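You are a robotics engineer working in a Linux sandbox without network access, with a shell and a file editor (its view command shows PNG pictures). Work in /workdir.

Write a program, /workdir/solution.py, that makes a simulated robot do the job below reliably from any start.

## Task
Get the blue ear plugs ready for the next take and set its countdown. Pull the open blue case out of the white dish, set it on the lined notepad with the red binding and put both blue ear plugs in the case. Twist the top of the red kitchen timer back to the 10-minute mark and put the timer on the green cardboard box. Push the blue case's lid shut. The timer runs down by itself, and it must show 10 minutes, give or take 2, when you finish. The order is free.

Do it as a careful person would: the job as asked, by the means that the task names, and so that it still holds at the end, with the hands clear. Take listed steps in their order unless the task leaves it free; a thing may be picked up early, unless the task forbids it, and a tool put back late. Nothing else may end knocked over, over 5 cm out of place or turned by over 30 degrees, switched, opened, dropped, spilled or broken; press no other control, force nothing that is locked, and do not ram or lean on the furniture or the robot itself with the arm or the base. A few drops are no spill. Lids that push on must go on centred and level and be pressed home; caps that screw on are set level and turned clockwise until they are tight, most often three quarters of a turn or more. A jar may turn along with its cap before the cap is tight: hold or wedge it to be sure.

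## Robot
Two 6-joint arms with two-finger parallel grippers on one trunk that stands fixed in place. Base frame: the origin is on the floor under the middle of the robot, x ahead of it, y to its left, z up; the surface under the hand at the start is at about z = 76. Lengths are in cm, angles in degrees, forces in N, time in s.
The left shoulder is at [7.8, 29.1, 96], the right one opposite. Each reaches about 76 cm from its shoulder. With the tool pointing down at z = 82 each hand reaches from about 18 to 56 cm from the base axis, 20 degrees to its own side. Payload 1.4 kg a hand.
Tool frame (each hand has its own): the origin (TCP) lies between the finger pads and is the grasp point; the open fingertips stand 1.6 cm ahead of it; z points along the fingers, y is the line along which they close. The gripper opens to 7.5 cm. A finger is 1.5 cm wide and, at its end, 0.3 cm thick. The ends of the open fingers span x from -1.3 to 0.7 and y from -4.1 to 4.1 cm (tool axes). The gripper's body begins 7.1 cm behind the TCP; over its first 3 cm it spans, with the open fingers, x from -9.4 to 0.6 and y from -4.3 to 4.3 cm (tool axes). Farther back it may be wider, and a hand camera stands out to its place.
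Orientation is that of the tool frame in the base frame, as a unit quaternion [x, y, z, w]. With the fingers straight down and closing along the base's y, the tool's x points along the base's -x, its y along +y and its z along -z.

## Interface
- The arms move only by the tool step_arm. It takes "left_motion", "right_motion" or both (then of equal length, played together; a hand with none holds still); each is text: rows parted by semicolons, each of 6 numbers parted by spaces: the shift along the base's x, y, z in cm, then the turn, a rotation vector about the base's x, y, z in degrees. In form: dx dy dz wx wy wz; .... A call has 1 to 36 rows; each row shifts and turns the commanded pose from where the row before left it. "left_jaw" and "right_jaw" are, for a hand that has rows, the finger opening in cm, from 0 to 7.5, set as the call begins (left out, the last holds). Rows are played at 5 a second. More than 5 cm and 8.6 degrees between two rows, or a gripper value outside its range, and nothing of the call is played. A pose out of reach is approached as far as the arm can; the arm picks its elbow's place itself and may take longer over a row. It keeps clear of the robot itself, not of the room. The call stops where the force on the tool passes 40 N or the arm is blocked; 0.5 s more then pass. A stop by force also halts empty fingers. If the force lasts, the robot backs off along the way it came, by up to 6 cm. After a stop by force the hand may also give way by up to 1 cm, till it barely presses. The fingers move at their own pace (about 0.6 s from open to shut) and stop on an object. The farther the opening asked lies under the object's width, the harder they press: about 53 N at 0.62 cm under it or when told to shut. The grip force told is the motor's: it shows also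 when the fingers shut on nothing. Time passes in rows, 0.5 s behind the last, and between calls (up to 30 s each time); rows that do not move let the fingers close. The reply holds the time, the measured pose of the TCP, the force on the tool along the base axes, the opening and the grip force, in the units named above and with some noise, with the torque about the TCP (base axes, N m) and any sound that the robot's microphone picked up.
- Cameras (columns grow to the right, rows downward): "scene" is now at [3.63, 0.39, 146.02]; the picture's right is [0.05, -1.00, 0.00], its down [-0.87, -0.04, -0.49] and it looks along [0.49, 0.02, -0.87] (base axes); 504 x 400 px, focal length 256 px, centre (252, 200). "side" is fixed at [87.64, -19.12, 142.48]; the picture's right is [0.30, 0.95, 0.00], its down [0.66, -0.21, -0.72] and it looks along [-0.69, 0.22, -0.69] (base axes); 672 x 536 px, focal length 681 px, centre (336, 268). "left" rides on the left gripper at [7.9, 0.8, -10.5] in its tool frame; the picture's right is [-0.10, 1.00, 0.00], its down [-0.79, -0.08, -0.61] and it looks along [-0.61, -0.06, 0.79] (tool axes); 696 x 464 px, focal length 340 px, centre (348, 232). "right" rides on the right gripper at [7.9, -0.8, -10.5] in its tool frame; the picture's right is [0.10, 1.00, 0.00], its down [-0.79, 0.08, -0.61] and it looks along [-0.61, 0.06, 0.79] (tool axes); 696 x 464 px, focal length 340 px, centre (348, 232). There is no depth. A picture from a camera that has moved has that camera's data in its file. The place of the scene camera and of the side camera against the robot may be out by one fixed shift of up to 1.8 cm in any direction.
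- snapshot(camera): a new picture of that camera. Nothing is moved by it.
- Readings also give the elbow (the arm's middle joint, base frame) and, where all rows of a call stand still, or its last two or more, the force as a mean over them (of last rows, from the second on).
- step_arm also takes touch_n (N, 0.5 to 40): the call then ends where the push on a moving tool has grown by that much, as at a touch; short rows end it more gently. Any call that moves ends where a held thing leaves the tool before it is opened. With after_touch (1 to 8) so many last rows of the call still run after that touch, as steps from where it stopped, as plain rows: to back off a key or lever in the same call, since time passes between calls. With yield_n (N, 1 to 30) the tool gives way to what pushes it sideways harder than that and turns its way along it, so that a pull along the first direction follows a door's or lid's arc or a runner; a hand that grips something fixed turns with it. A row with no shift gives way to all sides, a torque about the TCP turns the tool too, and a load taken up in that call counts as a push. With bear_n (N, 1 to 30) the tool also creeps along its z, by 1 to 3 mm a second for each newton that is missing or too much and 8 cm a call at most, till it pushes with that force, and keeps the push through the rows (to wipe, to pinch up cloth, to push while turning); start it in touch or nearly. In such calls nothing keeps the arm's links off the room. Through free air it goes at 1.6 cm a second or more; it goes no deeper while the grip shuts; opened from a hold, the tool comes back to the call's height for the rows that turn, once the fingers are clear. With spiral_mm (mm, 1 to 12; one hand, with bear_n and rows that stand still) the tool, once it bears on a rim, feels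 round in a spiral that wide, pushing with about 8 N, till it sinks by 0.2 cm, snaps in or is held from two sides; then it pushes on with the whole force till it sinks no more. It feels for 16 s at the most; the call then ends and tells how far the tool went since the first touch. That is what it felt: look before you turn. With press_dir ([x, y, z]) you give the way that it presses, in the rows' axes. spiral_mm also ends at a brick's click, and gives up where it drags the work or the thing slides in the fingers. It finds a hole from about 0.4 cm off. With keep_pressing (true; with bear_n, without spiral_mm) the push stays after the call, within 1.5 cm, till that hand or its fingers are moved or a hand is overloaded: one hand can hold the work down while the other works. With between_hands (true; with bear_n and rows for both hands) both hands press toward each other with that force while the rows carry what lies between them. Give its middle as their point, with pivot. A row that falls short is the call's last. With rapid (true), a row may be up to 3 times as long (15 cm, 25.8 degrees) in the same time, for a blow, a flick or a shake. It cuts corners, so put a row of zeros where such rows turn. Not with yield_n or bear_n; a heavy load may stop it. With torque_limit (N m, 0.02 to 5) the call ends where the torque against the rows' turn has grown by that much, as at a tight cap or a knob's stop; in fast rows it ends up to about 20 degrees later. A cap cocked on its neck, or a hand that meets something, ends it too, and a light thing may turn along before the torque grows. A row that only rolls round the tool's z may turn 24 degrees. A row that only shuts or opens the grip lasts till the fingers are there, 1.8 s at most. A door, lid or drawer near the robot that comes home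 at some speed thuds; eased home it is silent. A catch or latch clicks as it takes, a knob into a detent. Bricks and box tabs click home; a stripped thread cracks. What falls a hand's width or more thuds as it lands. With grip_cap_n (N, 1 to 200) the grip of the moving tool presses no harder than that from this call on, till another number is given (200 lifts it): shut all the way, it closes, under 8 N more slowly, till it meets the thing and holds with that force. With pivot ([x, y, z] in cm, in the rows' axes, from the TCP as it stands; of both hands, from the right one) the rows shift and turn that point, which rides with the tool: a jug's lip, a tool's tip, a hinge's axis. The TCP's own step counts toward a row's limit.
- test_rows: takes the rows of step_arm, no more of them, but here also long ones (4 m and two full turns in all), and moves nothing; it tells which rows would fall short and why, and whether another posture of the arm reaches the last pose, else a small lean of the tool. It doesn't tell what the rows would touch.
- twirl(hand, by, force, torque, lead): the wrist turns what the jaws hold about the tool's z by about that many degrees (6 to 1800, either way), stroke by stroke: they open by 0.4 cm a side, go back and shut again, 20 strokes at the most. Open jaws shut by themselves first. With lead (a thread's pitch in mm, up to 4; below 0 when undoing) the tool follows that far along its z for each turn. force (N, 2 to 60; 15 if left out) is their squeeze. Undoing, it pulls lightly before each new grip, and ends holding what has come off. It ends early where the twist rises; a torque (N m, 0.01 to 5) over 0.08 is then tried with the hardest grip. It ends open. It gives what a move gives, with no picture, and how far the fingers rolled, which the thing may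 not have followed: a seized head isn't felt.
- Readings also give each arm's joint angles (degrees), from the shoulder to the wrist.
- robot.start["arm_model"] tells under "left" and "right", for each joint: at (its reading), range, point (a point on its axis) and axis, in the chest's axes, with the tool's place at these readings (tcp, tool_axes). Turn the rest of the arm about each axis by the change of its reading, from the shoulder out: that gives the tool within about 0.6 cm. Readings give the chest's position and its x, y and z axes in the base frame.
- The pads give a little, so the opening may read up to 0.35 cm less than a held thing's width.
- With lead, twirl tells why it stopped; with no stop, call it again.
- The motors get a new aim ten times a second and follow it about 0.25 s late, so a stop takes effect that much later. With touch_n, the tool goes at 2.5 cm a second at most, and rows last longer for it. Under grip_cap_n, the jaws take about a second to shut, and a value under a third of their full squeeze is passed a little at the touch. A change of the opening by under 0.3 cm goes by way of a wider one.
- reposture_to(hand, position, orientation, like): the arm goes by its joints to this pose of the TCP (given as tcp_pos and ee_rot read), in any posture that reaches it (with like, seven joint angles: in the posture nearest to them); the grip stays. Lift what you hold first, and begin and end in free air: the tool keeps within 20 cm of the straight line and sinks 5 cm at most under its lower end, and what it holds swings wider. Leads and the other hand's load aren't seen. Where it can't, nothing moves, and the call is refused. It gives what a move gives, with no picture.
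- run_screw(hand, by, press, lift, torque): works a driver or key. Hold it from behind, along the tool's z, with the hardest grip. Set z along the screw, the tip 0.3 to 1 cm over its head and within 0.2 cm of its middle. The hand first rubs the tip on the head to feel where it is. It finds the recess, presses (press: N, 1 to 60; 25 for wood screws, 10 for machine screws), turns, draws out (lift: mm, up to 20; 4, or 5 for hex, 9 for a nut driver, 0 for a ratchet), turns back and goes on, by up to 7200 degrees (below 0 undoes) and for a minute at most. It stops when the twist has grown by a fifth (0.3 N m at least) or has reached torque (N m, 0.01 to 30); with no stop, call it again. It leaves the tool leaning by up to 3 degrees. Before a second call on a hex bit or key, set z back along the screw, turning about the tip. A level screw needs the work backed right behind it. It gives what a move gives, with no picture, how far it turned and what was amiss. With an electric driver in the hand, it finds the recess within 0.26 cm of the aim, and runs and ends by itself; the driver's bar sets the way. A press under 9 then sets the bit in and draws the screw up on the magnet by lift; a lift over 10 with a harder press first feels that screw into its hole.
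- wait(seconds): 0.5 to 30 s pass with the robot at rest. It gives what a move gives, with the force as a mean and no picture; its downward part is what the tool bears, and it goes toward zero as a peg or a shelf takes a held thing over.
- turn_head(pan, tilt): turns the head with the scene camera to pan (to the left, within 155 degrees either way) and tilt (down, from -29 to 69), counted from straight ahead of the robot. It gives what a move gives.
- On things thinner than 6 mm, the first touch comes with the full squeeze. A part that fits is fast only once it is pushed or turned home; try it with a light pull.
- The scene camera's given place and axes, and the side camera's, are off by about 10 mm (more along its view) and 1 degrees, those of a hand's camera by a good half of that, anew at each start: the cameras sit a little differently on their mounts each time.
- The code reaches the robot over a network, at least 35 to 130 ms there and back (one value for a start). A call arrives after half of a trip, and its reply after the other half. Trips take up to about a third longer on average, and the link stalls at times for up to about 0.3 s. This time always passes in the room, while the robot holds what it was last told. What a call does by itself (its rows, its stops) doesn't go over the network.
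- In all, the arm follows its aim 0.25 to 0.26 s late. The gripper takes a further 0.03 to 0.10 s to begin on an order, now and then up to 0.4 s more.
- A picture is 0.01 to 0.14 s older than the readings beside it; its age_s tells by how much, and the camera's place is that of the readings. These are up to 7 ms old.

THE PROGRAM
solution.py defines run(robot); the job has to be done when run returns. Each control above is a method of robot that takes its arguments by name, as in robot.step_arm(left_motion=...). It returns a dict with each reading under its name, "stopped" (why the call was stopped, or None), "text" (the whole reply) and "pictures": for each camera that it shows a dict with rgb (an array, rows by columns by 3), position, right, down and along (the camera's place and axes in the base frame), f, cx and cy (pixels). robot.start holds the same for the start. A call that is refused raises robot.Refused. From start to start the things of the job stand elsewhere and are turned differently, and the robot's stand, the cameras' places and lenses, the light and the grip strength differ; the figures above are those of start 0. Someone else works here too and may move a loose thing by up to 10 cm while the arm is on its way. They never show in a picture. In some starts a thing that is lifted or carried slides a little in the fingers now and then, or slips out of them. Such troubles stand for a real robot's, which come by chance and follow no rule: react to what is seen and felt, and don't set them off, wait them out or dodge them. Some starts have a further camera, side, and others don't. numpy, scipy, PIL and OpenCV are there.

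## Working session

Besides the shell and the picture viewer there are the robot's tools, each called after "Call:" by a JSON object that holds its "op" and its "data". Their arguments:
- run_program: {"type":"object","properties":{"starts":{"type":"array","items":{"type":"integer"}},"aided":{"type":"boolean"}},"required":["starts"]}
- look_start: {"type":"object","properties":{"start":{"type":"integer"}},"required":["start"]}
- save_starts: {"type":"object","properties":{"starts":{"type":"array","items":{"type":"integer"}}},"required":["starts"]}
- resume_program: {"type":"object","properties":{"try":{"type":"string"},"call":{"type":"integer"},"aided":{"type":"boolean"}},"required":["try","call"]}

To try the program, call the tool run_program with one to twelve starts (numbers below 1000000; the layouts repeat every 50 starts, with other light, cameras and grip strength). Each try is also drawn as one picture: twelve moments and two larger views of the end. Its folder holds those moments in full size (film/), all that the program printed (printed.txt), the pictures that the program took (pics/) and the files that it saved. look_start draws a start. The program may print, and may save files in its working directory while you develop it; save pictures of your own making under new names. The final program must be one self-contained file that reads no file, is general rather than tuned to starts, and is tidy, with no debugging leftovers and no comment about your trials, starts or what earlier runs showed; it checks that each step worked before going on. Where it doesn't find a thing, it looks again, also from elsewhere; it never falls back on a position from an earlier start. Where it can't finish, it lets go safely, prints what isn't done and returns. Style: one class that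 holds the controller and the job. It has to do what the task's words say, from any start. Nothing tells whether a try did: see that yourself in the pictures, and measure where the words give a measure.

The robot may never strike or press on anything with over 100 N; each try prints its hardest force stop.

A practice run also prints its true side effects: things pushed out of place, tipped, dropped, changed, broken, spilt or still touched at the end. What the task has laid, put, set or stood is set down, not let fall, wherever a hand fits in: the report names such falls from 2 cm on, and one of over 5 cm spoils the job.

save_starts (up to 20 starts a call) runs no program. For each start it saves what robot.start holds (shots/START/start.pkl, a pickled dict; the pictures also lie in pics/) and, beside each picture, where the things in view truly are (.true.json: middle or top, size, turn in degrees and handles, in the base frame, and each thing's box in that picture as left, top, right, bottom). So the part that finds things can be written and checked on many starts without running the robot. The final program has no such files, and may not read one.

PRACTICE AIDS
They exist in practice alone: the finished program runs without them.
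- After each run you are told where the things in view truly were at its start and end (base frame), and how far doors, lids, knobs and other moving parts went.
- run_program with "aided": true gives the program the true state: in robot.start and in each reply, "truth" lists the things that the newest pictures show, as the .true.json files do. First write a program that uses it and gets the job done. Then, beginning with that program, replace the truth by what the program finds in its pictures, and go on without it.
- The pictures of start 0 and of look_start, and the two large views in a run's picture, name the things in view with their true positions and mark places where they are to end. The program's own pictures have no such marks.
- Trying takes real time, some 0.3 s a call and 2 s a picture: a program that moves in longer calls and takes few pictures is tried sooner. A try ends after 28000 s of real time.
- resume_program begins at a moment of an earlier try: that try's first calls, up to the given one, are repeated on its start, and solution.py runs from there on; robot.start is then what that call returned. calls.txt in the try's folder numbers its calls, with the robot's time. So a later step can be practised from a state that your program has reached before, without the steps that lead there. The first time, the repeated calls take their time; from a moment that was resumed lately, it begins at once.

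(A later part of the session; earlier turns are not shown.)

Call:
{"op": "run_program", "data": {"starts": [17,367,375,389,382,376,372,358,381,379], "aided": true}}

```text
start 17: the program ran to its end; ended at 181 s after 147 calls; force stops 0; side effects: none; picture: runs/031_start17/film.png
truly, at the start (base frame, cm): ear plug case middle [55.0, 4.0, 77.6], turned -90.0 degrees; test log pad middle [32.3, -2.4, 76.3], turned 178.0 degrees; two-flange ear plug middle [26.5, 15.8, 76.6], turned 124.0 degrees; two-flange ear plug middle [20.9, 2.6, 76.6], turned 167.0 degrees; dial middle [41.0, -20.0, 80.8], turned to 104.2 degrees (shut 0.0, open 355.0); kitchen timer middle [41.0, -20.0, 77.7], turned -90.0 degrees; large ear plug box middle [51.9, -15.7, 77.3], turned 92.0 degrees; ear plug case lid middle [51.7, 4.0, 80.1], turned to 120.0 degrees (shut 0.0, open 170.0); drying dish middle [55.0, 4.0, 77.2], turned -90.0 degrees; table tripod middle [55.1, -47.8, 94.2], turned -90.0 degrees
truly, at the end (base frame, cm): ear plug case middle [34.5, -1.9, 77.5], turned -134.0 degrees; test log pad middle [32.3, -2.4, 76.3], turned 178.0 degrees; two-flange ear plug middle [34.5, -1.8, 77.4], turned 135.0 degrees; two-flange ear plug middle [34.1, -2.8, 77.5], turned 159.0 degrees; dial middle [51.8, -15.9, 83.4], turned to 59.6 degrees (shut 0.0, open 355.0); kitchen timer middle [51.8, -15.9, 80.3], turned -80.0 degrees; large ear plug box middle [51.9, -15.7, 77.3], turned 92.0 degrees; ear plug case lid middle [34.6, -2.0, 78.7], turned to -0.0 degrees (shut 0.0, open 170.0); mobile phone middle [50.3, -55.5, 108.4], turned -112.0 degrees; table tripod middle [55.1, -47.8, 94.2], turned -90.0 degrees; pocket camera middle [55.0,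 -50.1, 109.4], turned -112.0 degrees; camera head middle [55.3, -49.6, 114.6], turned to -0.0 degrees (shut -45.0, open 45.0); camera swivel arm middle [55.6, -48.5, 114.3], turned to -0.0 degrees (shut -90.0, open 90.0); demonstration ear block middle [51.5, 58.4, 78.1], turned -90.0 degrees; camera cable middle [66.4, -43.1, 89.2]
truly, parts that move: dial turns from 0 (shut) to 355 (open) degrees: 104.2 at the start, 59.6 to 104.2 on the way, 59.6 at the end; ear plug case lid turns from 0 (shut) to 170 (open) degrees: 120 at the start, -0 to 120.2 on the way, -0 at the end; right mouse button slides from 0 (shut) to 1 (open) mm: -0 at the start, -0 to -0 on the way, -0 at the end; mouse wheel turns from 0 (shut) to 360 (open) degrees: -0 at the start, -0 to -0 on the way, -0 at the end; camera head turns from -45 (shut) to 45 (open) degrees: -0 at the start, -0 to -0 on the way, -0 at the end; camera swivel arm turns from -90 (shut) to 90 (open) degrees: -0 at the start, -0 to -0 on the way, -0 at the end; ear plug case lid turns from 0 (shut) to 170 (open) degrees: 120 at the start, 120 to 120 on the way, 120 at the end; ear plug case lid turns from 0 (shut) to 170 (open) degrees: 26 at the start, 26 to 26 on the way, 26 at the end
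Done; the timer shows 10.0 minutes.

start 367: the program ran to its end; ended at 213 s after 170 calls; force stops 0; side effects: none; picture: runs/031_start367/film.png
truly, at the start (base frame, cm): ear plug case middle [55.0, 4.0, 77.6], turned -90.0 degrees; test log pad middle [32.3, -2.4, 76.3], turned 178.0 degrees; two-flange ear plug middle [26.5, 15.8, 76.6], turned 124.0 degrees; two-flange ear plug middle [20.9, 2.6, 76.6], turned 167.0 degrees; dial middle [41.0, -20.0, 80.8], turned to 104.3 degrees (shut 0.0, open 355.0); kitchen timer middle [41.0, -20.0, 77.7], turned -90.0 degrees; large ear plug box middle [51.9, -15.7, 77.3], turned 92.0 degrees; ear plug case lid middle [51.7, 4.0, 80.1], turned to 120.0 degrees (shut 0.0, open 170.0); drying dish middle [55.0, 4.0, 77.2], turned -90.0 degrees; table tripod middle [55.1, -47.8, 94.2], turned -90.0 degrees; pocket camera middle [55.0, -50.1, 109.4], turned -112.0 degrees; camera swivel arm middle [55.6, -48.5, 114.3], turned to -0.0 degrees (shut -90.0, open 90.0); camera head middle [55.3, -49.6, 114.6], turned to -0.0 degrees (shut -45.0, open 45.0); mobile phone middle [50.3, -55.5, 108.4], turned -112.0 degrees
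truly, at the end (base frame, cm): ear plug case middle [34.0, -3.9, 77.5], turned -50.0 degrees; test log pad middle [32.3, -2.4, 76.3], turned 178.0 degrees; two-flange ear plug middle [33.7, -3.4, 77.4], turned -136.0 degrees; two-flange ear plug middle [34.4, -4.4, 77.4], turned -148.0 degrees; dial middle [51.6, -15.8, 83.4], turned to 60.0 degrees (shut 0.0, open 355.0); kitchen timer middle [51.6, -15.8, 80.3], turned -80.0 degrees; large ear plug box middle [51.9, -15.7, 77.3], turned 92.0 degrees; ear plug case lid middle [34.0, -3.8, 78.7], turned to -0.0 degrees (shut 0.0, open 170.0); mobile phone middle [50.3, -55.5, 108.4], turned -112.0 degrees; table tripod middle [55.1, -47.8, 94.2], turned -90.0 degrees; pocket camera middle [55.0, -50.1, 109.4], turned -112.0 degrees; camera head middle [55.3, -49.6, 114.6], turned to -0.0 degrees (shut -45.0, open 45.0); camera swivel arm middle [55.6, -48.5, 114.3], turned to -0.0 degrees (shut -90.0, open 90.0); demonstration ear block middle [51.5, 58.4, 78.1], turned -90.0 degrees; camera cable middle [66.4, -43.1, 89.2]
truly, parts that move: dial turns from 0 (shut) to 355 (open) degrees: 104.3 at the start, 60 to 104.3 on the way, 60 at the end; ear plug case lid turns from 0 (shut) to 170 (open) degrees: 120 at the start, -0 to 120.8 on the way, -0 at the end; camera swivel arm turns from -90 (shut) to 90 (open) degrees: -0 at the start, -0 to -0 on the way, -0 at the end; camera head turns from -45 (shut) to 45 (open) degrees: -0 at the start, -0 to -0 on the way, -0 at the end; right mouse button slides from 0 (shut) to 1 (open) mm: -0 at the start, -0 to -0 on the way, -0 at the end; mouse wheel turns from 0 (shut) to 360 (open) degrees: -0 at the start, -0 to -0 on the way, -0 at the end; ear plug case lid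 turns from 0 (shut) to 170 (open) degrees: 120 at the start, 120 to 120 on the way, 120 at the end; ear plug case lid turns from 0 (shut) to 170 (open) degrees: 26 at the start, 26 to 26 on the way, 26 at the end
Done; the timer shows 10.1 minutes.

start 375: the program ran to its end; ended at 194 s after 159 calls; force stops 0; side effects: none; picture: runs/031_start375/film.png
truly, at the start (base frame, cm): ear plug case middle [50.0, 9.0, 77.6], turned -90.0 degrees; test log pad middle [35.1, 4.5, 76.3], turned -7.0 degrees; two-flange ear plug middle [21.8, 7.4, 76.6], turned -17.0 degrees; two-flange ear plug middle [25.5, 4.2, 76.6], turned 6.0 degrees; dial middle [36.0, -15.0, 80.8], turned to 104.3 degrees (shut 0.0, open 355.0); kitchen timer middle [36.0, -15.0, 77.7], turned -90.0 degrees; large ear plug box middle [56.2, -10.2, 77.3], turned 95.0 degrees; ear plug case lid middle [46.7, 9.0, 80.1], turned to 120.0 degrees (shut 0.0, open 170.0); drying dish middle [50.0, 9.0, 77.2], turned -90.0 degrees; table tripod middle [50.1, -42.8, 94.2], turned -90.0 degrees; right mouse button middle [64.8, -25.4, 78.5], slid to -0.0 (shut 0.0, open 0.1); pocket camera middle [50.0, -45.1, 109.4], turned -112.0 degrees; camera cable middle [61.4, -38.1, 89.2]; camera swivel arm middle [50.6, -43.5, 114.3], turned to -0.0 degrees (shut -90.0, open 90.0); mouse wheel middle [65.5, -26.6, 78.4], turned to -0.0 degrees (shut 0.0, open 360.0); camera head middle [50.3, -44.6, 114.6], turned to -0.0 degrees (shut -45.0, open 45.0)
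truly, at the end (base frame, cm): ear plug case middle [37.5, 7.3, 77.5], turned -145.0 degrees; test log pad middle [35.1, 4.5, 76.3], turned -7.0 degrees; two-flange ear plug middle [36.9, 6.9, 77.4], turned -55.0 degrees; two-flange ear plug middle [37.8, 7.5, 77.4], turned -51.0 degrees; dial middle [55.8, -10.4, 83.4], turned to 59.7 degrees (shut 0.0, open 355.0); kitchen timer middle [55.8, -10.4, 80.3], turned -80.0 degrees; large ear plug box middle [56.2, -10.2, 77.3], turned 95.0 degrees; ear plug case lid middle [37.5, 7.2, 78.7], turned to -0.0 degrees (shut 0.0, open 170.0); mobile phone middle [45.3, -50.5, 108.4], turned -112.0 degrees; table tripod middle [50.1, -42.8, 94.2], turned -90.0 degrees; pocket camera middle [50.0, -45.1, 109.4], turned -112.0 degrees; camera head middle [50.3, -44.6, 114.6], turned to -0.0 degrees (shut -45.0, open 45.0); camera swivel arm middle [50.6, -43.5, 114.3], turned to -0.0 degrees (shut -90.0, open 90.0); demonstration ear block middle [46.5, 63.4, 78.1], turned -90.0 degrees; camera cable middle [61.4, -38.1, 89.2]; laptop lid middle [70.3, -49.8, 96.6], turned to 113.5 degrees (shut 0.0, open 135.0)
truly, parts that move: dial turns from 0 (shut) to 355 (open) degrees: 104.3 at the start, 59.7 to 104.3 on the way, 59.7 at the end; ear plug case lid turns from 0 (shut) to 170 (open) degrees: 120 at the start, -0 to 120.2 on the way, -0 at the end; right mouse button slides from 0 (shut) to 1 (open) mm: -0 at the start, -0 to -0 on the way, -0 at the end; camera swivel arm turns from -90 (shut) to 90 (open) degrees: -0 at the start, -0 to -0 on the way, -0 at the end; mouse wheel turns from 0 (shut) to 360 (open) degrees: -0 at the start, -0 to -0 on the way, -0 at the end; camera head turns from -45 (shut) to 45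 (open) degrees: -0 at the start, -0 to -0 on the way, -0 at the end; laptop lid turns from 0 (shut) to 135 (open) degrees: 113.5 at the start, 113.5 to 113.5 on the way, 113.5 at the end; ear plug case lid turns from 0 (shut) to 170 (open) degrees: 120 at the start, 120 to 120 on the way, 120 at the end
Done; the timer shows 10.0 minutes.

start 389: the program ran to its end; ended at 204 s after 173 calls; force stops 0; side effects: none; picture: runs/031_start389/film.png
truly, at the start (base frame, cm): ear plug case middle [55.0, 9.0, 77.6], turned -90.0 degrees; test log pad middle [38.3, 3.7, 76.3], turned -171.0 degrees; two-flange ear plug middle [25.6, 4.1, 76.6], turned -131.0 degrees; two-flange ear plug middle [20.1, 5.9, 76.6], turned -17.0 degrees; dial middle [41.0, -15.0, 80.8], turned to 104.2 degrees (shut 0.0, open 355.0); kitchen timer middle [41.0, -15.0, 77.7], turned -90.0 degrees; large ear plug box middle [57.1, -11.5, 77.3], turned 141.0 degrees; ear plug case lid middle [51.7, 9.0, 80.1], turned to 120.0 degrees (shut 0.0, open 170.0); drying dish middle [55.0, 9.0, 77.2], turned -90.0 degrees; table tripod middle [55.1, -42.8, 94.2], turned -90.0 degrees; pocket camera middle [55.0, -45.1, 109.4], turned -112.0 degrees; camera swivel arm middle [55.6, -43.5, 114.3], turned to -0.0 degrees (shut -90.0, open 90.0); camera head middle [55.3, -44.6, 114.6], turned to -0.0 degrees (shut -45.0, open 45.0); mobile phone middle [50.3, -50.5, 108.4], turned -112.0 degrees; camera cable middle [66.4, -38.1, 89.2]
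truly, at the end (base frame, cm): ear plug case middle [40.3, 3.8, 77.5], turned -129.0 degrees; test log pad middle [38.3, 3.7, 76.3], turned -171.0 degrees; two-flange ear plug middle [40.8, 4.2, 77.4], turned 141.0 degrees; two-flange ear plug middle [40.0, 3.1, 77.4], turned -43.0 degrees; dial middle [56.8, -11.7, 83.4], turned to 59.8 degrees (shut 0.0, open 355.0); kitchen timer middle [56.8, -11.7, 80.3], turned -79.0 degrees; large ear plug box middle [57.1, -11.5, 77.3], turned 141.0 degrees; ear plug case lid middle [40.4, 3.7, 78.7], turned to -0.0 degrees (shut 0.0, open 170.0); mobile phone middle [50.3, -50.5, 108.4], turned -112.0 degrees; table tripod middle [55.1, -42.8, 94.2], turned -90.0 degrees; pocket camera middle [55.0, -45.1, 109.4], turned -112.0 degrees; camera head middle [55.3, -44.6, 114.6], turned to -0.0 degrees (shut -45.0, open 45.0); camera swivel arm middle [55.6, -43.5, 114.3], turned to -0.0 degrees (shut -90.0, open 90.0); demonstration ear block middle [51.5, 63.4, 78.1], turned -90.0 degrees; camera cable middle [66.4, -38.1, 89.2]
truly, parts that move: dial turns from 0 (shut) to 355 (open) degrees: 104.2 at the start, 59.8 to 104.2 on the way, 59.8 at the end; ear plug case lid turns from 0 (shut) to 170 (open) degrees: 120 at the start, -0 to 120.3 on the way, -0 at the end; camera swivel arm turns from -90 (shut) to 90 (open) degrees: -0 at the start, -0 to -0 on the way, -0 at the end; camera head turns from -45 (shut) to 45 (open) degrees: -0 at the start, -0 to -0 on the way, -0 at the end; right mouse button slides from 0 (shut) to 1 (open) mm: -0 at the start, -0 to -0 on the way, -0 at the end; ear plug case lid turns from 0 (shut) to 170 (open) degrees: 120 at the start, 120 to 120 on the way, 120 at the end; ear plug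 case lid turns from 0 (shut) to 170 (open) degrees: 26 at the start, 26 to 26 on the way, 26 at the end; ear plug case lid turns from 0 (shut) to 170 (open) degrees: 120 at the start, 120 to 120 on the way, 120 at the end
Done; the timer shows 10.1 minutes.

start 382: the program ran to its end; ended at 198 s after 164 calls; force stops 0; side effects: none; picture: runs/031_start382/film.png
truly, at the start (base frame, cm): ear plug case middle [50.0, 9.0, 77.6], turned -90.0 degrees; test log pad middle [31.6, 5.0, 76.3], turned -65.0 degrees; two-flange ear plug middle [20.5, 3.6, 76.6], turned 107.0 degrees; two-flange ear plug middle [25.1, -13.2, 76.6], turned -82.0 degrees; dial middle [36.0, -15.0, 80.8], turned to 104.2 degrees (shut 0.0, open 355.0); kitchen timer middle [36.0, -15.0, 77.7], turned -90.0 degrees; large ear plug box middle [51.2, -4.3, 77.3], turned 126.0 degrees; ear plug case lid middle [46.7, 9.0, 80.1], turned to 120.0 degrees (shut 0.0, open 170.0); drying dish middle [50.0, 9.0, 77.2], turned -90.0 degrees; table tripod middle [50.1, -42.7, 94.2], turned -90.0 degrees; pocket camera middle [50.0, -45.1, 109.4], turned -112.0 degrees; right mouse button middle [64.8, -25.4, 78.5], slid to -0.0 (shut 0.0, open 0.1); camera cable middle [61.4, -38.1, 89.2]; camera swivel arm middle [50.6, -43.5, 114.3], turned to -0.0 degrees (shut -90.0, open 90.0); camera head middle [50.3, -44.5, 114.6], turned to -0.0 degrees (shut -45.0, open 45.0); left mouse button middle [66.6, -27.6, 78.5], slid to -0.0 (shut 0.0, open 0.1)
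truly, at the end (base frame, cm): ear plug case middle [35.4, 4.5, 77.5], turned -131.0 degrees; test log pad middle [31.6, 5.0, 76.3], turned -65.0 degrees; two-flange ear plug middle [34.9, 4.0, 77.4], turned 127.0 degrees; two-flange ear plug middle [35.6, 4.8, 77.4], turned 137.0 degrees; dial middle [51.0, -4.6, 83.4], turned to 59.5 degrees (shut 0.0, open 355.0); kitchen timer middle [51.0, -4.6, 80.3], turned -70.0 degrees; large ear plug box middle [51.2, -4.3, 77.3], turned 126.0 degrees; ear plug case lid middle [35.4, 4.4, 78.7], turned to -0.0 degrees (shut 0.0, open 170.0); mobile phone middle [45.3, -50.4, 108.4], turned -112.0 degrees; table tripod middle [50.1, -42.7, 94.2], turned -90.0 degrees; pocket camera middle [50.0, -45.1, 109.4], turned -112.0 degrees; camera head middle [50.3, -44.5, 114.6], turned to -0.0 degrees (shut -45.0, open 45.0); camera swivel arm middle [50.6, -43.5, 114.3], turned to -0.0 degrees (shut -90.0, open 90.0); demonstration ear block middle [46.5, 63.4, 78.1], turned -90.0 degrees; camera cable middle [61.4, -38.1, 89.2]; laptop lid middle [70.4, -49.8, 96.6], turned to 113.5 degrees (shut 0.0, open 135.0)
truly, parts that move: dial turns from 0 (shut) to 355 (open) degrees: 104.2 at the start, 59.5 to 104.2 on the way, 59.5 at the end; ear plug case lid turns from 0 (shut) to 170 (open) degrees: 120 at the start, -0 to 120.1 on the way, -0 at the end; right mouse button slides from 0 (shut) to 1 (open) mm: -0 at the start, -0 to -0 on the way, -0 at the end; camera swivel arm turns from -90 (shut) to 90 (open) degrees: -0 at the start, -0 to -0 on the way, -0 at the end; camera head turns from -45 (shut) to 45 (open) degrees: -0 at the start, -0 to -0 on the way, -0 at the end; left mouse button slides from 0 (shut) to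 1 (open) mm: -0 at the start, -0 to -0 on the way, -0 at the end; laptop lid turns from 0 (shut) to 135 (open) degrees: 113.5 at the start, 113.5 to 113.5 on the way, 113.5 at the end; ear plug case lid turns from 0 (shut) to 170 (open) degrees: 120 at the start, 120 to 120 on the way, 120 at the end
Done; the timer shows 9.9 minutes.

start 376: the program ran to its end; ended at 219 s after 187 calls; force stops 0; side effects: none; picture: runs/031_start376/film.png
truly, at the start (base frame, cm): ear plug case middle [50.0, 14.0, 77.6], turned -90.0 degrees; test log pad middle [24.3, 16.8, 76.3], turned -99.0 degrees; two-flange ear plug middle [22.4, 6.5, 76.6], turned 81.0 degrees; two-flange ear plug middle [25.5, -2.0, 76.6], turned -28.0 degrees; dial middle [36.0, -10.0, 80.8], turned to 104.2 degrees (shut 0.0, open 355.0); kitchen timer middle [36.0, -10.0, 77.7], turned -90.0 degrees; large ear plug box middle [57.1, -6.2, 77.3], turned -74.0 degrees; ear plug case lid middle [46.7, 14.0, 80.1], turned to 120.0 degrees (shut 0.0, open 170.0); drying dish middle [50.0, 14.0, 77.2], turned -90.0 degrees; table tripod middle [50.1, -37.8, 94.2], turned -90.0 degrees; pocket camera middle [50.0, -40.1, 109.4], turned -112.0 degrees; camera swivel arm middle [50.6, -38.5, 114.3], turned to -0.0 degrees (shut -90.0, open 90.0); camera head middle [50.3, -39.6, 114.6], turned to -0.0 degrees (shut -45.0, open 45.0); mobile phone middle [45.3, -45.5, 108.4], turned -112.0 degrees
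truly, at the end (base frame, cm): ear plug case middle [28.2, 17.9, 77.5], turned -113.0 degrees; test log pad middle [24.3, 16.8, 76.3], turned -99.0 degrees; two-flange ear plug middle [28.2, 17.3, 77.4], turned -29.0 degrees; two-flange ear plug middle [28.3, 18.3, 77.4], turned -23.0 degrees; dial middle [57.1, -6.3, 83.4], turned to 57.5 degrees (shut 0.0, open 355.0); kitchen timer middle [57.1, -6.3, 80.3], turned -92.0 degrees; large ear plug box middle [57.1, -6.2, 77.3], turned -74.0 degrees; ear plug case lid middle [28.3, 17.8, 78.7], turned to -0.0 degrees (shut 0.0, open 170.0); mobile phone middle [45.3, -45.5, 108.4], turned -112.0 degrees; table tripod middle [50.1, -37.8, 94.2], turned -90.0 degrees; pocket camera middle [50.0, -40.1, 109.4], turned -112.0 degrees; camera head middle [50.3, -39.6, 114.6], turned to -0.0 degrees (shut -45.0, open 45.0); camera swivel arm middle [50.6, -38.5, 114.3], turned to -0.0 degrees (shut -90.0, open 90.0); demonstration ear block middle [46.5, 68.4, 78.1], turned -90.0 degrees; camera cable middle [61.4, -33.1, 89.2]; laptop lid middle [70.4, -44.8, 96.6], turned to 113.5 degrees (shut 0.0, open 135.0)
truly, parts that move: dial turns from 0 (shut) to 355 (open) degrees: 104.2 at the start, 57.5 to 104.2 on the way, 57.5 at the end; ear plug case lid turns from 0 (shut) to 170 (open) degrees: 120 at the start, -0 to 120.2 on the way, -0 at the end; camera swivel arm turns from -90 (shut) to 90 (open) degrees: -0 at the start, -0 to -0 on the way, -0 at the end; camera head turns from -45 (shut) to 45 (open) degrees: -0 at the start, -0 to -0 on the way, -0 at the end; right mouse button slides from 0 (shut) to 1 (open) mm: -0 at the start, -0 to -0 on the way, -0 at the end; laptop lid turns from 0 (shut) to 135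 (open) degrees: 113.5 at the start, 113.5 to 113.5 on the way, 113.5 at the end; ear plug case lid turns from 0 (shut) to 170 (open) degrees: 120 at the start, 120 to 120 on the way, 120 at the end; ear plug case lid turns from 0 (shut) to 170 (open) degrees: 26 at the start, 26 to 26 on the way, 26 at the end
Done; the timer shows 9.6 minutes.

start 372: the program ran to its end; ended at 183 s after 153 calls; force stops 0; side effects: none; picture: runs/031_start372/film.png
truly, at the start (base frame, cm): ear plug case middle [50.0, 14.0, 77.6], turned -90.0 degrees; test log pad middle [36.3, 6.3, 76.3], turned 179.0 degrees; two-flange ear plug middle [35.0, 26.0, 76.6], turned 130.0 degrees; two-flange ear plug middle [22.1, 15.2, 76.6], turned 173.0 degrees; dial middle [36.0, -10.0, 80.8], turned to 104.3 degrees (shut 0.0, open 355.0); kitchen timer middle [36.0, -10.0, 77.7], turned -90.0 degrees; large ear plug box middle [51.3, -14.4, 77.3], turned -167.0 degrees; ear plug case lid middle [46.7, 14.0, 80.1], turned to 120.0 degrees (shut 0.0, open 170.0); drying dish middle [50.0, 14.0, 77.2], turned -90.0 degrees; table tripod middle [50.1, -37.8, 94.2], turned -90.0 degrees; pocket camera middle [50.0, -40.1, 109.4], turned -112.0 degrees; camera swivel arm middle [50.6, -38.5, 114.3], turned to -0.0 degrees (shut -90.0, open 90.0); right mouse button middle [64.8, -20.4, 78.5], slid to -0.0 (shut 0.0, open 0.1); camera head middle [50.3, -39.6, 114.6], turned to -0.0 degrees (shut -45.0, open 45.0)
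truly, at the end (base frame, cm): ear plug case middle [36.3, 6.2, 77.5], turned -129.0 degrees; test log pad middle [36.3, 6.3, 76.3], turned 179.0 degrees; two-flange ear plug middle [36.5, 6.3, 77.4], turned 141.0 degrees; two-flange ear plug middle [35.7, 5.6, 77.5], turned 138.0 degrees; dial middle [50.6, -14.7, 83.4], turned to 58.9 degrees (shut 0.0, open 355.0); kitchen timer middle [50.6, -14.7, 80.3], turned -100.0 degrees; large ear plug box middle [51.3, -14.4, 77.3], turned -167.0 degrees; ear plug case lid middle [36.4, 6.1, 78.7], turned to -0.0 degrees (shut 0.0, open 170.0); mobile phone middle [45.3, -45.5, 108.4], turned -112.0 degrees; table tripod middle [50.1, -37.8, 94.2], turned -90.0 degrees; pocket camera middle [50.0, -40.1, 109.4], turned -112.0 degrees; camera head middle [50.3, -39.6, 114.6], turned to -0.0 degrees (shut -45.0, open 45.0); camera swivel arm middle [50.6, -38.5, 114.3], turned to -0.0 degrees (shut -90.0, open 90.0); demonstration ear block middle [46.5, 68.4, 78.1], turned -90.0 degrees; camera cable middle [61.4, -33.1, 89.2]; laptop lid middle [70.4, -44.8, 96.6], turned to 113.5 degrees (shut 0.0, open 135.0)
truly, parts that move: dial turns from 0 (shut) to 355 (open) degrees: 104.3 at the start, 58.9 to 104.3 on the way, 58.9 at the end; ear plug case lid turns from 0 (shut) to 170 (open) degrees: 120 at the start, -0 to 120.3 on the way, -0 at the end; camera swivel arm turns from -90 (shut) to 90 (open) degrees: -0 at the start, -0 to -0 on the way, -0 at the end; right mouse button slides from 0 (shut) to 1 (open) mm: -0 at the start, -0 to -0 on the way, -0 at the end; camera head turns from -45 (shut) to 45 (open) degrees: -0 at the start, -0 to -0 on the way, -0 at the end; laptop lid turns from 0 (shut) to 135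 (open) degrees: 113.5 at the start, 113.5 to 113.5 on the way, 113.5 at the end; ear plug case lid turns from 0 (shut) to 170 (open) degrees: 120 at the start, 120 to 120 on the way, 120 at the end; ear plug case lid turns from 0 (shut) to 170 (open) degrees: 26 at the start, 26 to 26 on the way, 26 at the end
Done; the timer shows 9.9 minutes.

start 358: the program ran to its end; ended at 255 s after 198 calls; force stops 0; side effects: none; picture: runs/031_start358/film.png
truly, at the start (base frame, cm): ear plug case middle [50.0, 9.0, 77.6], turned -90.0 degrees; test log pad middle [34.4, 9.6, 76.3], turned 165.0 degrees; two-flange ear plug middle [23.8, 12.5, 76.6], turned -159.0 degrees; two-flange ear plug middle [20.7, -11.5, 76.6], turned -138.0 degrees; dial middle [36.0, -15.0, 80.8], turned to 104.3 degrees (shut 0.0, open 355.0); kitchen timer middle [36.0, -15.0, 77.7], turned -90.0 degrees; large ear plug box middle [53.8, -14.1, 77.3], turned 151.0 degrees; ear plug case lid middle [46.7, 9.0, 80.1], turned to 120.0 degrees (shut 0.0, open 170.0); drying dish middle [50.0, 9.0, 77.2], turned -90.0 degrees; table tripod middle [50.1, -42.8, 94.2], turned -90.0 degrees; pocket camera middle [50.0, -45.1, 109.4], turned -112.0 degrees; camera swivel arm middle [50.6, -43.5, 114.3], turned to -0.0 degrees (shut -90.0, open 90.0); camera cable middle [61.4, -38.1, 89.2]; camera head middle [50.3, -44.6, 114.6], turned to -0.0 degrees (shut -45.0, open 45.0); mobile phone middle [45.3, -50.5, 108.4], turned -112.0 degrees; laptop power plug middle [66.3, -31.8, 83.8], turned -154.0 degrees
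truly, at the end (base frame, cm): ear plug case middle [37.2, 11.9, 77.5], turned -119.0 degrees; test log pad middle [34.4, 9.6, 76.3], turned 165.0 degrees; two-flange ear plug middle [37.6, 12.2, 77.4], turned 145.0 degrees; two-flange ear plug middle [36.9, 11.3, 77.4], turned 151.0 degrees; dial middle [53.6, -14.4, 83.4], turned to 55.8 degrees (shut 0.0, open 355.0); kitchen timer middle [53.6, -14.4, 80.3], turned -79.0 degrees; large ear plug box middle [53.8, -14.1, 77.3], turned 151.0 degrees; ear plug case lid middle [37.2, 11.9, 78.7], turned to -0.0 degrees (shut 0.0, open 170.0); mobile phone middle [45.3, -50.5, 108.4], turned -112.0 degrees; table tripod middle [50.1, -42.8, 94.2], turned -90.0 degrees; pocket camera middle [50.0, -45.1, 109.4], turned -112.0 degrees; camera head middle [50.3, -44.6, 114.6], turned to -0.0 degrees (shut -45.0, open 45.0); camera swivel arm middle [50.6, -43.5, 114.3], turned to -0.0 degrees (shut -90.0, open 90.0); demonstration ear block middle [46.5, 63.4, 78.1], turned -90.0 degrees; camera cable middle [61.4, -38.1, 89.2]; laptop lid middle [70.3, -49.8, 96.6], turned to 113.5 degrees (shut 0.0, open 135.0)
truly, parts that move: dial turns from 0 (shut) to 355 (open) degrees: 104.3 at the start, 55.8 to 104.3 on the way, 55.8 at the end; ear plug case lid turns from 0 (shut) to 170 (open) degrees: 120 at the start, -0 to 120.2 on the way, -0 at the end; camera swivel arm turns from -90 (shut) to 90 (open) degrees: -0 at the start, -0 to -0 on the way, -0 at the end; camera head turns from -45 (shut) to 45 (open) degrees: -0 at the start, -0 to -0 on the way, -0 at the end; right mouse button slides from 0 (shut) to 1 (open) mm: -0 at the start, -0 to -0 on the way, -0 at the end; laptop lid turns from 0 (shut) to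 135 (open) degrees: 113.5 at the start, 113.5 to 113.5 on the way, 113.5 at the end; ear plug case lid turns from 0 (shut) to 170 (open) degrees: 120 at the start, 120 to 120 on the way, 120 at the end; ear plug case lid turns from 0 (shut) to 170 (open) degrees: 26 at the start, 26 to 26 on the way, 26 at the end
Setback: the timer has slid in the fingers
Done; the timer shows 9.3 minutes.

start 381: the program ran to its end; ended at 220 s after 173 calls; force stops 0; side effects: none; picture: runs/031_start381/film.png
truly, at the start (base frame, cm): ear plug case middle [60.0, 9.0, 77.6], turned -90.0 degrees; test log pad middle [44.8, 3.0, 76.3], turned -180.0 degrees; two-flange ear plug middle [25.1, 1.3, 76.5], turned -111.0 degrees; two-flange ear plug middle [40.7, -7.3, 76.6], turned -155.0 degrees; dial middle [46.0, -15.0, 80.8], turned to 104.2 degrees (shut 0.0, open 355.0); kitchen timer middle [46.0, -15.0, 77.7], turned -90.0 degrees; large ear plug box middle [49.7, -27.9, 77.3], turned 86.0 degrees; ear plug case lid middle [56.7, 9.0, 80.1], turned to 120.0 degrees (shut 0.0, open 170.0); drying dish middle [60.0, 9.0, 77.2], turned -90.0 degrees
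truly, at the end (base frame, cm): ear plug case middle [43.0, 6.5, 77.5], turned -124.0 degrees; test log pad middle [44.8, 2.9, 76.3], turned -180.0 degrees; two-flange ear plug middle [42.6, 5.9, 77.5], turned 142.0 degrees; two-flange ear plug middle [43.1, 6.8, 77.4], turned -42.0 degrees; dial middle [49.5, -28.0, 83.4], turned to 59.9 degrees (shut 0.0, open 355.0); kitchen timer middle [49.5, -28.0, 80.3], turned -100.0 degrees; large ear plug box middle [49.7, -27.9, 77.3], turned 86.0 degrees; ear plug case lid middle [43.0, 6.4, 78.7], turned to -0.0 degrees (shut 0.0, open 170.0); mobile phone middle [55.3, -50.5, 108.4], turned -112.0 degrees; table tripod middle [60.1, -42.8, 94.2], turned -90.0 degrees; pocket camera middle [60.0, -45.1, 109.4], turned -112.0 degrees; camera head middle [60.3, -44.6, 114.6], turned to -0.0 degrees (shut -45.0, open 45.0); camera swivel arm middle [60.6, -43.5, 114.3], turned to -0.0 degrees (shut -90.0, open 90.0); demonstration ear block middle [56.5, 63.4, 78.1], turned -90.0 degrees
truly, parts that move: dial turns from 0 (shut) to 355 (open) degrees: 104.2 at the start, 59.9 to 104.2 on the way, 59.9 at the end; ear plug case lid turns from 0 (shut) to 170 (open) degrees: 120 at the start, -0 to 120.8 on the way, -0 at the end; camera head turns from -45 (shut) to 45 (open) degrees: -0 at the start, -0 to -0 on the way, -0 at the end; camera swivel arm turns from -90 (shut) to 90 (open) degrees: -0 at the start, -0 to -0 on the way, -0 at the end; ear plug case lid turns from 0 (shut) to 170 (open) degrees: 120 at the start, 120 to 120 on the way, 120 at the end; right mouse button slides from 0 (shut) to 1 (open) mm: -0 at the start, -0 to -0 on the way, -0 at the end; ear plug case lid turns from 0 (shut) to 170 (open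) degrees: 26 at the start, 26 to 26 on the way, 26 at the end; ear plug case lid turns from 0 (shut) to 170 (open) degrees: 120 at the start, 120 to 120 on the way, 120 at the end
Done; the timer shows 10.1 minutes.

start 379: the program ran to its end; ended at 220 s after 177 calls; force stops 0; side effects: none; picture: runs/031_start379/film.png
truly, at the start (base frame, cm): ear plug case middle [60.0, 4.0, 77.6], turned -90.0 degrees; test log pad middle [46.0, 4.0, 76.3], turned 0.0 degrees; two-flange ear plug middle [36.8, 10.4, 76.6], turned -74.0 degrees; two-flange ear plug middle [40.2, -6.1, 76.6], turned -62.0 degrees; dial middle [46.0, -20.0, 80.8], turned to 104.2 degrees (shut 0.0, open 355.0); kitchen timer middle [46.0, -20.0, 77.7], turned -90.0 degrees; large ear plug box middle [52.9, -32.3, 77.3], turned 60.0 degrees; ear plug case lid middle [56.7, 4.0, 80.1], turned to 120.0 degrees (shut 0.0, open 170.0); drying dish middle [60.0, 4.0, 77.2], turned -90.0 degrees
truly, at the end (base frame, cm): ear plug case middle [47.5, 7.1, 77.5], turned -119.0 degrees; test log pad middle [46.0, 4.0, 76.3], turned 0.0 degrees; two-flange ear plug middle [47.4, 6.5, 77.4], turned -31.0 degrees; two-flange ear plug middle [47.9, 7.7, 77.4], turned -31.0 degrees; dial middle [52.6, -32.5, 83.4], turned to 59.8 degrees (shut 0.0, open 355.0); kitchen timer middle [52.6, -32.5, 80.3], turned -100.0 degrees; large ear plug box middle [52.9, -32.3, 77.3], turned 61.0 degrees; ear plug case lid middle [47.6, 7.1, 78.7], turned to -0.0 degrees (shut 0.0, open 170.0); mobile phone middle [55.3, -55.4, 108.4], turned -112.0 degrees; table tripod middle [60.1, -47.7, 94.2], turned -90.0 degrees; pocket camera middle [60.0, -50.1, 109.4], turned -112.0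 degrees; camera power button middle [61.2, -51.3, 107.6], slid to -0.0 (shut 0.0, open 0.1); camera record button middle [61.7, -50.0, 107.6], slid to -0.0 (shut 0.0, open 0.1); camera head middle [60.3, -49.5, 114.6], turned to -0.0 degrees (shut -45.0, open 45.0); camera swivel arm middle [60.6, -48.5, 114.3], turned to -0.0 degrees (shut -90.0, open 90.0); small camera plug middle [62.7, -51.2, 105.9], turned -112.0 degrees
truly, parts that move: dial turns from 0 (shut) to 355 (open) degrees: 104.2 at the start, 59.8 to 104.2 on the way, 59.8 at the end; ear plug case lid turns from 0 (shut) to 170 (open) degrees: 120 at the start, -0 to 120.3 on the way, -0 at the end; camera swivel arm turns from -90 (shut) to 90 (open) degrees: -0 at the start, -0 to -0 on the way, -0 at the end; camera power button slides from 0 (shut) to 1 (open) mm: -0 at the start, -0 to -0 on the way, -0 at the end; camera record button slides from 0 (shut) to 1 (open) mm: -0 at the start, -0 to -0 on the way, -0 at the end; camera head turns from -45 (shut) to 45 (open) degrees: -0 at the start, -0 to -0 on the way, -0 at the end; right mouse button slides from 0 (shut) to 1 (open) mm: -0 at the start, -0 to -0 on the way, -0 at the end; mouse wheel turns from 0 (shut) to 360 (open) degrees: -0 at the start, -0 to -0 on the way, -0 at the end
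Done; the timer shows 10.0 minutes.
```

```bash
cd /workdir && cp -r src src_031 && ls && grep -h slid runs/031*/out.txt | head; python3 dev/final.py && wc -l solution.py
```

```text
__pycache__
dev
pics
runs
shots
solution.py
src
src_016
src_020
src_024
src_025
src_031
src_old
start0
      slide 0.0
      slide -0.0
      slide 2.2
PRINT Setback: the timer has slid in the fingers
      slide -0.0
      slide -0.0
      slide 0.0
      slide 0.0
      slide 0.0
      slide 2.4
unused ['_', '__init__']
undefined []
unused attrs [] []
long [] lines 1611
1611 solution.py
```

```bash
cd /workdir && cat dev/final.py dev/mk.sh; wc -l src/*.py; ls runs | tail -15
```

```text
import ast, sys, re, builtins, collections
out = sys.argv[1] if len(sys.argv) > 1 else '/workdir/solution.py'
s = ''.join(open('/workdir/src/' + f).read() for f in ('a_geo.py', 'b_vis.py', 'c_ctl.py', 'd_job.py'))
s = ''.join(l for l in s.splitlines(True) if '#DEV' not in l).rstrip('\n') + '\n\n\ndef run(robot):\n    EarPlugJob(robot).run()\n'
open(out, 'w').write(s)
t = ast.parse(s)
load = collections.Counter(n.id for n in ast.walk(t) if isinstance(n, ast.Name) and isinstance(n.ctx, ast.Load))
aload = collections.Counter(n.attr for n in ast.walk(t) if isinstance(n, ast.Attribute) and isinstance(n.ctx, ast.Load))
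store = {n.id for n in ast.walk(t) if isinstance(n, ast.Name) and isinstance(n.ctx, ast.Store)} | {n.name for n in ast.walk(t) if isinstance(n, (ast.FunctionDef, ast.ClassDef))} | {n.arg for n in ast.walk(t) if isinstance(n, ast.arg)} | {(n.asname or n.name) for n in ast.walk(t) if isinstance(n, ast.alias)} | {n.name for n in ast.walk(t) if isinstance(n, ast.ExceptHandler)}
print('unused', sorted(n for n in store if n not in load and n not in aload))
print('undefined', sorted(n for n in load if n not in store and not hasattr(builtins, n)))
print('unused attrs', sorted({n.attr for n in ast.walk(t) if isinstance(n, ast.Attribute) and isinstance(n.ctx, ast.Store)} - set(aload)),
      sorted({k.arg for n in ast.walk(t) if isinstance(n, ast.Call) and getattr(n.func, 'id', '') == 'SimpleNamespace' for k in n.keywords} - set(aload)))
for f in ast.walk(t):
    if isinstance(f, ast.FunctionDef):
        l = {n.id for n in ast.walk(f) if isinstance(n, ast.Name) and isinstance(n.ctx, ast.Load)}
        u = ({n.id for n in ast.walk(f) if isinstance(n, ast.Name) and isinstance(n.ctx, ast.Store)} | {a.arg for a in f.args.args}) - l - {'_'}
        if u: print('unused in', f.name, u)
print('long', [i + 1 for i, l in enumerate(s.splitlines()) if len(l) > 120], 'lines', s.count('\n'))
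#!/bin/bash
cd /workdir; cat src/a_geo.py src/b_vis.py src/c_ctl.py $(ls src/d_*.py 2>/dev/null) src/z_dev.py "$@" > solution.py; python3 -m py_compile solution.py && echo built
  181 src/a_geo.py
  415 src/b_vis.py
  325 src/c_ctl.py
  709 src/d_job.py
   97 src/z_dev.py
 1727 total
030_start303
030_start307
030_start324
030_start67
030_start76
031_start17
031_start358
031_start367
031_start372
031_start375
031_start376
031_start379
031_start381
031_start382
031_start389
```

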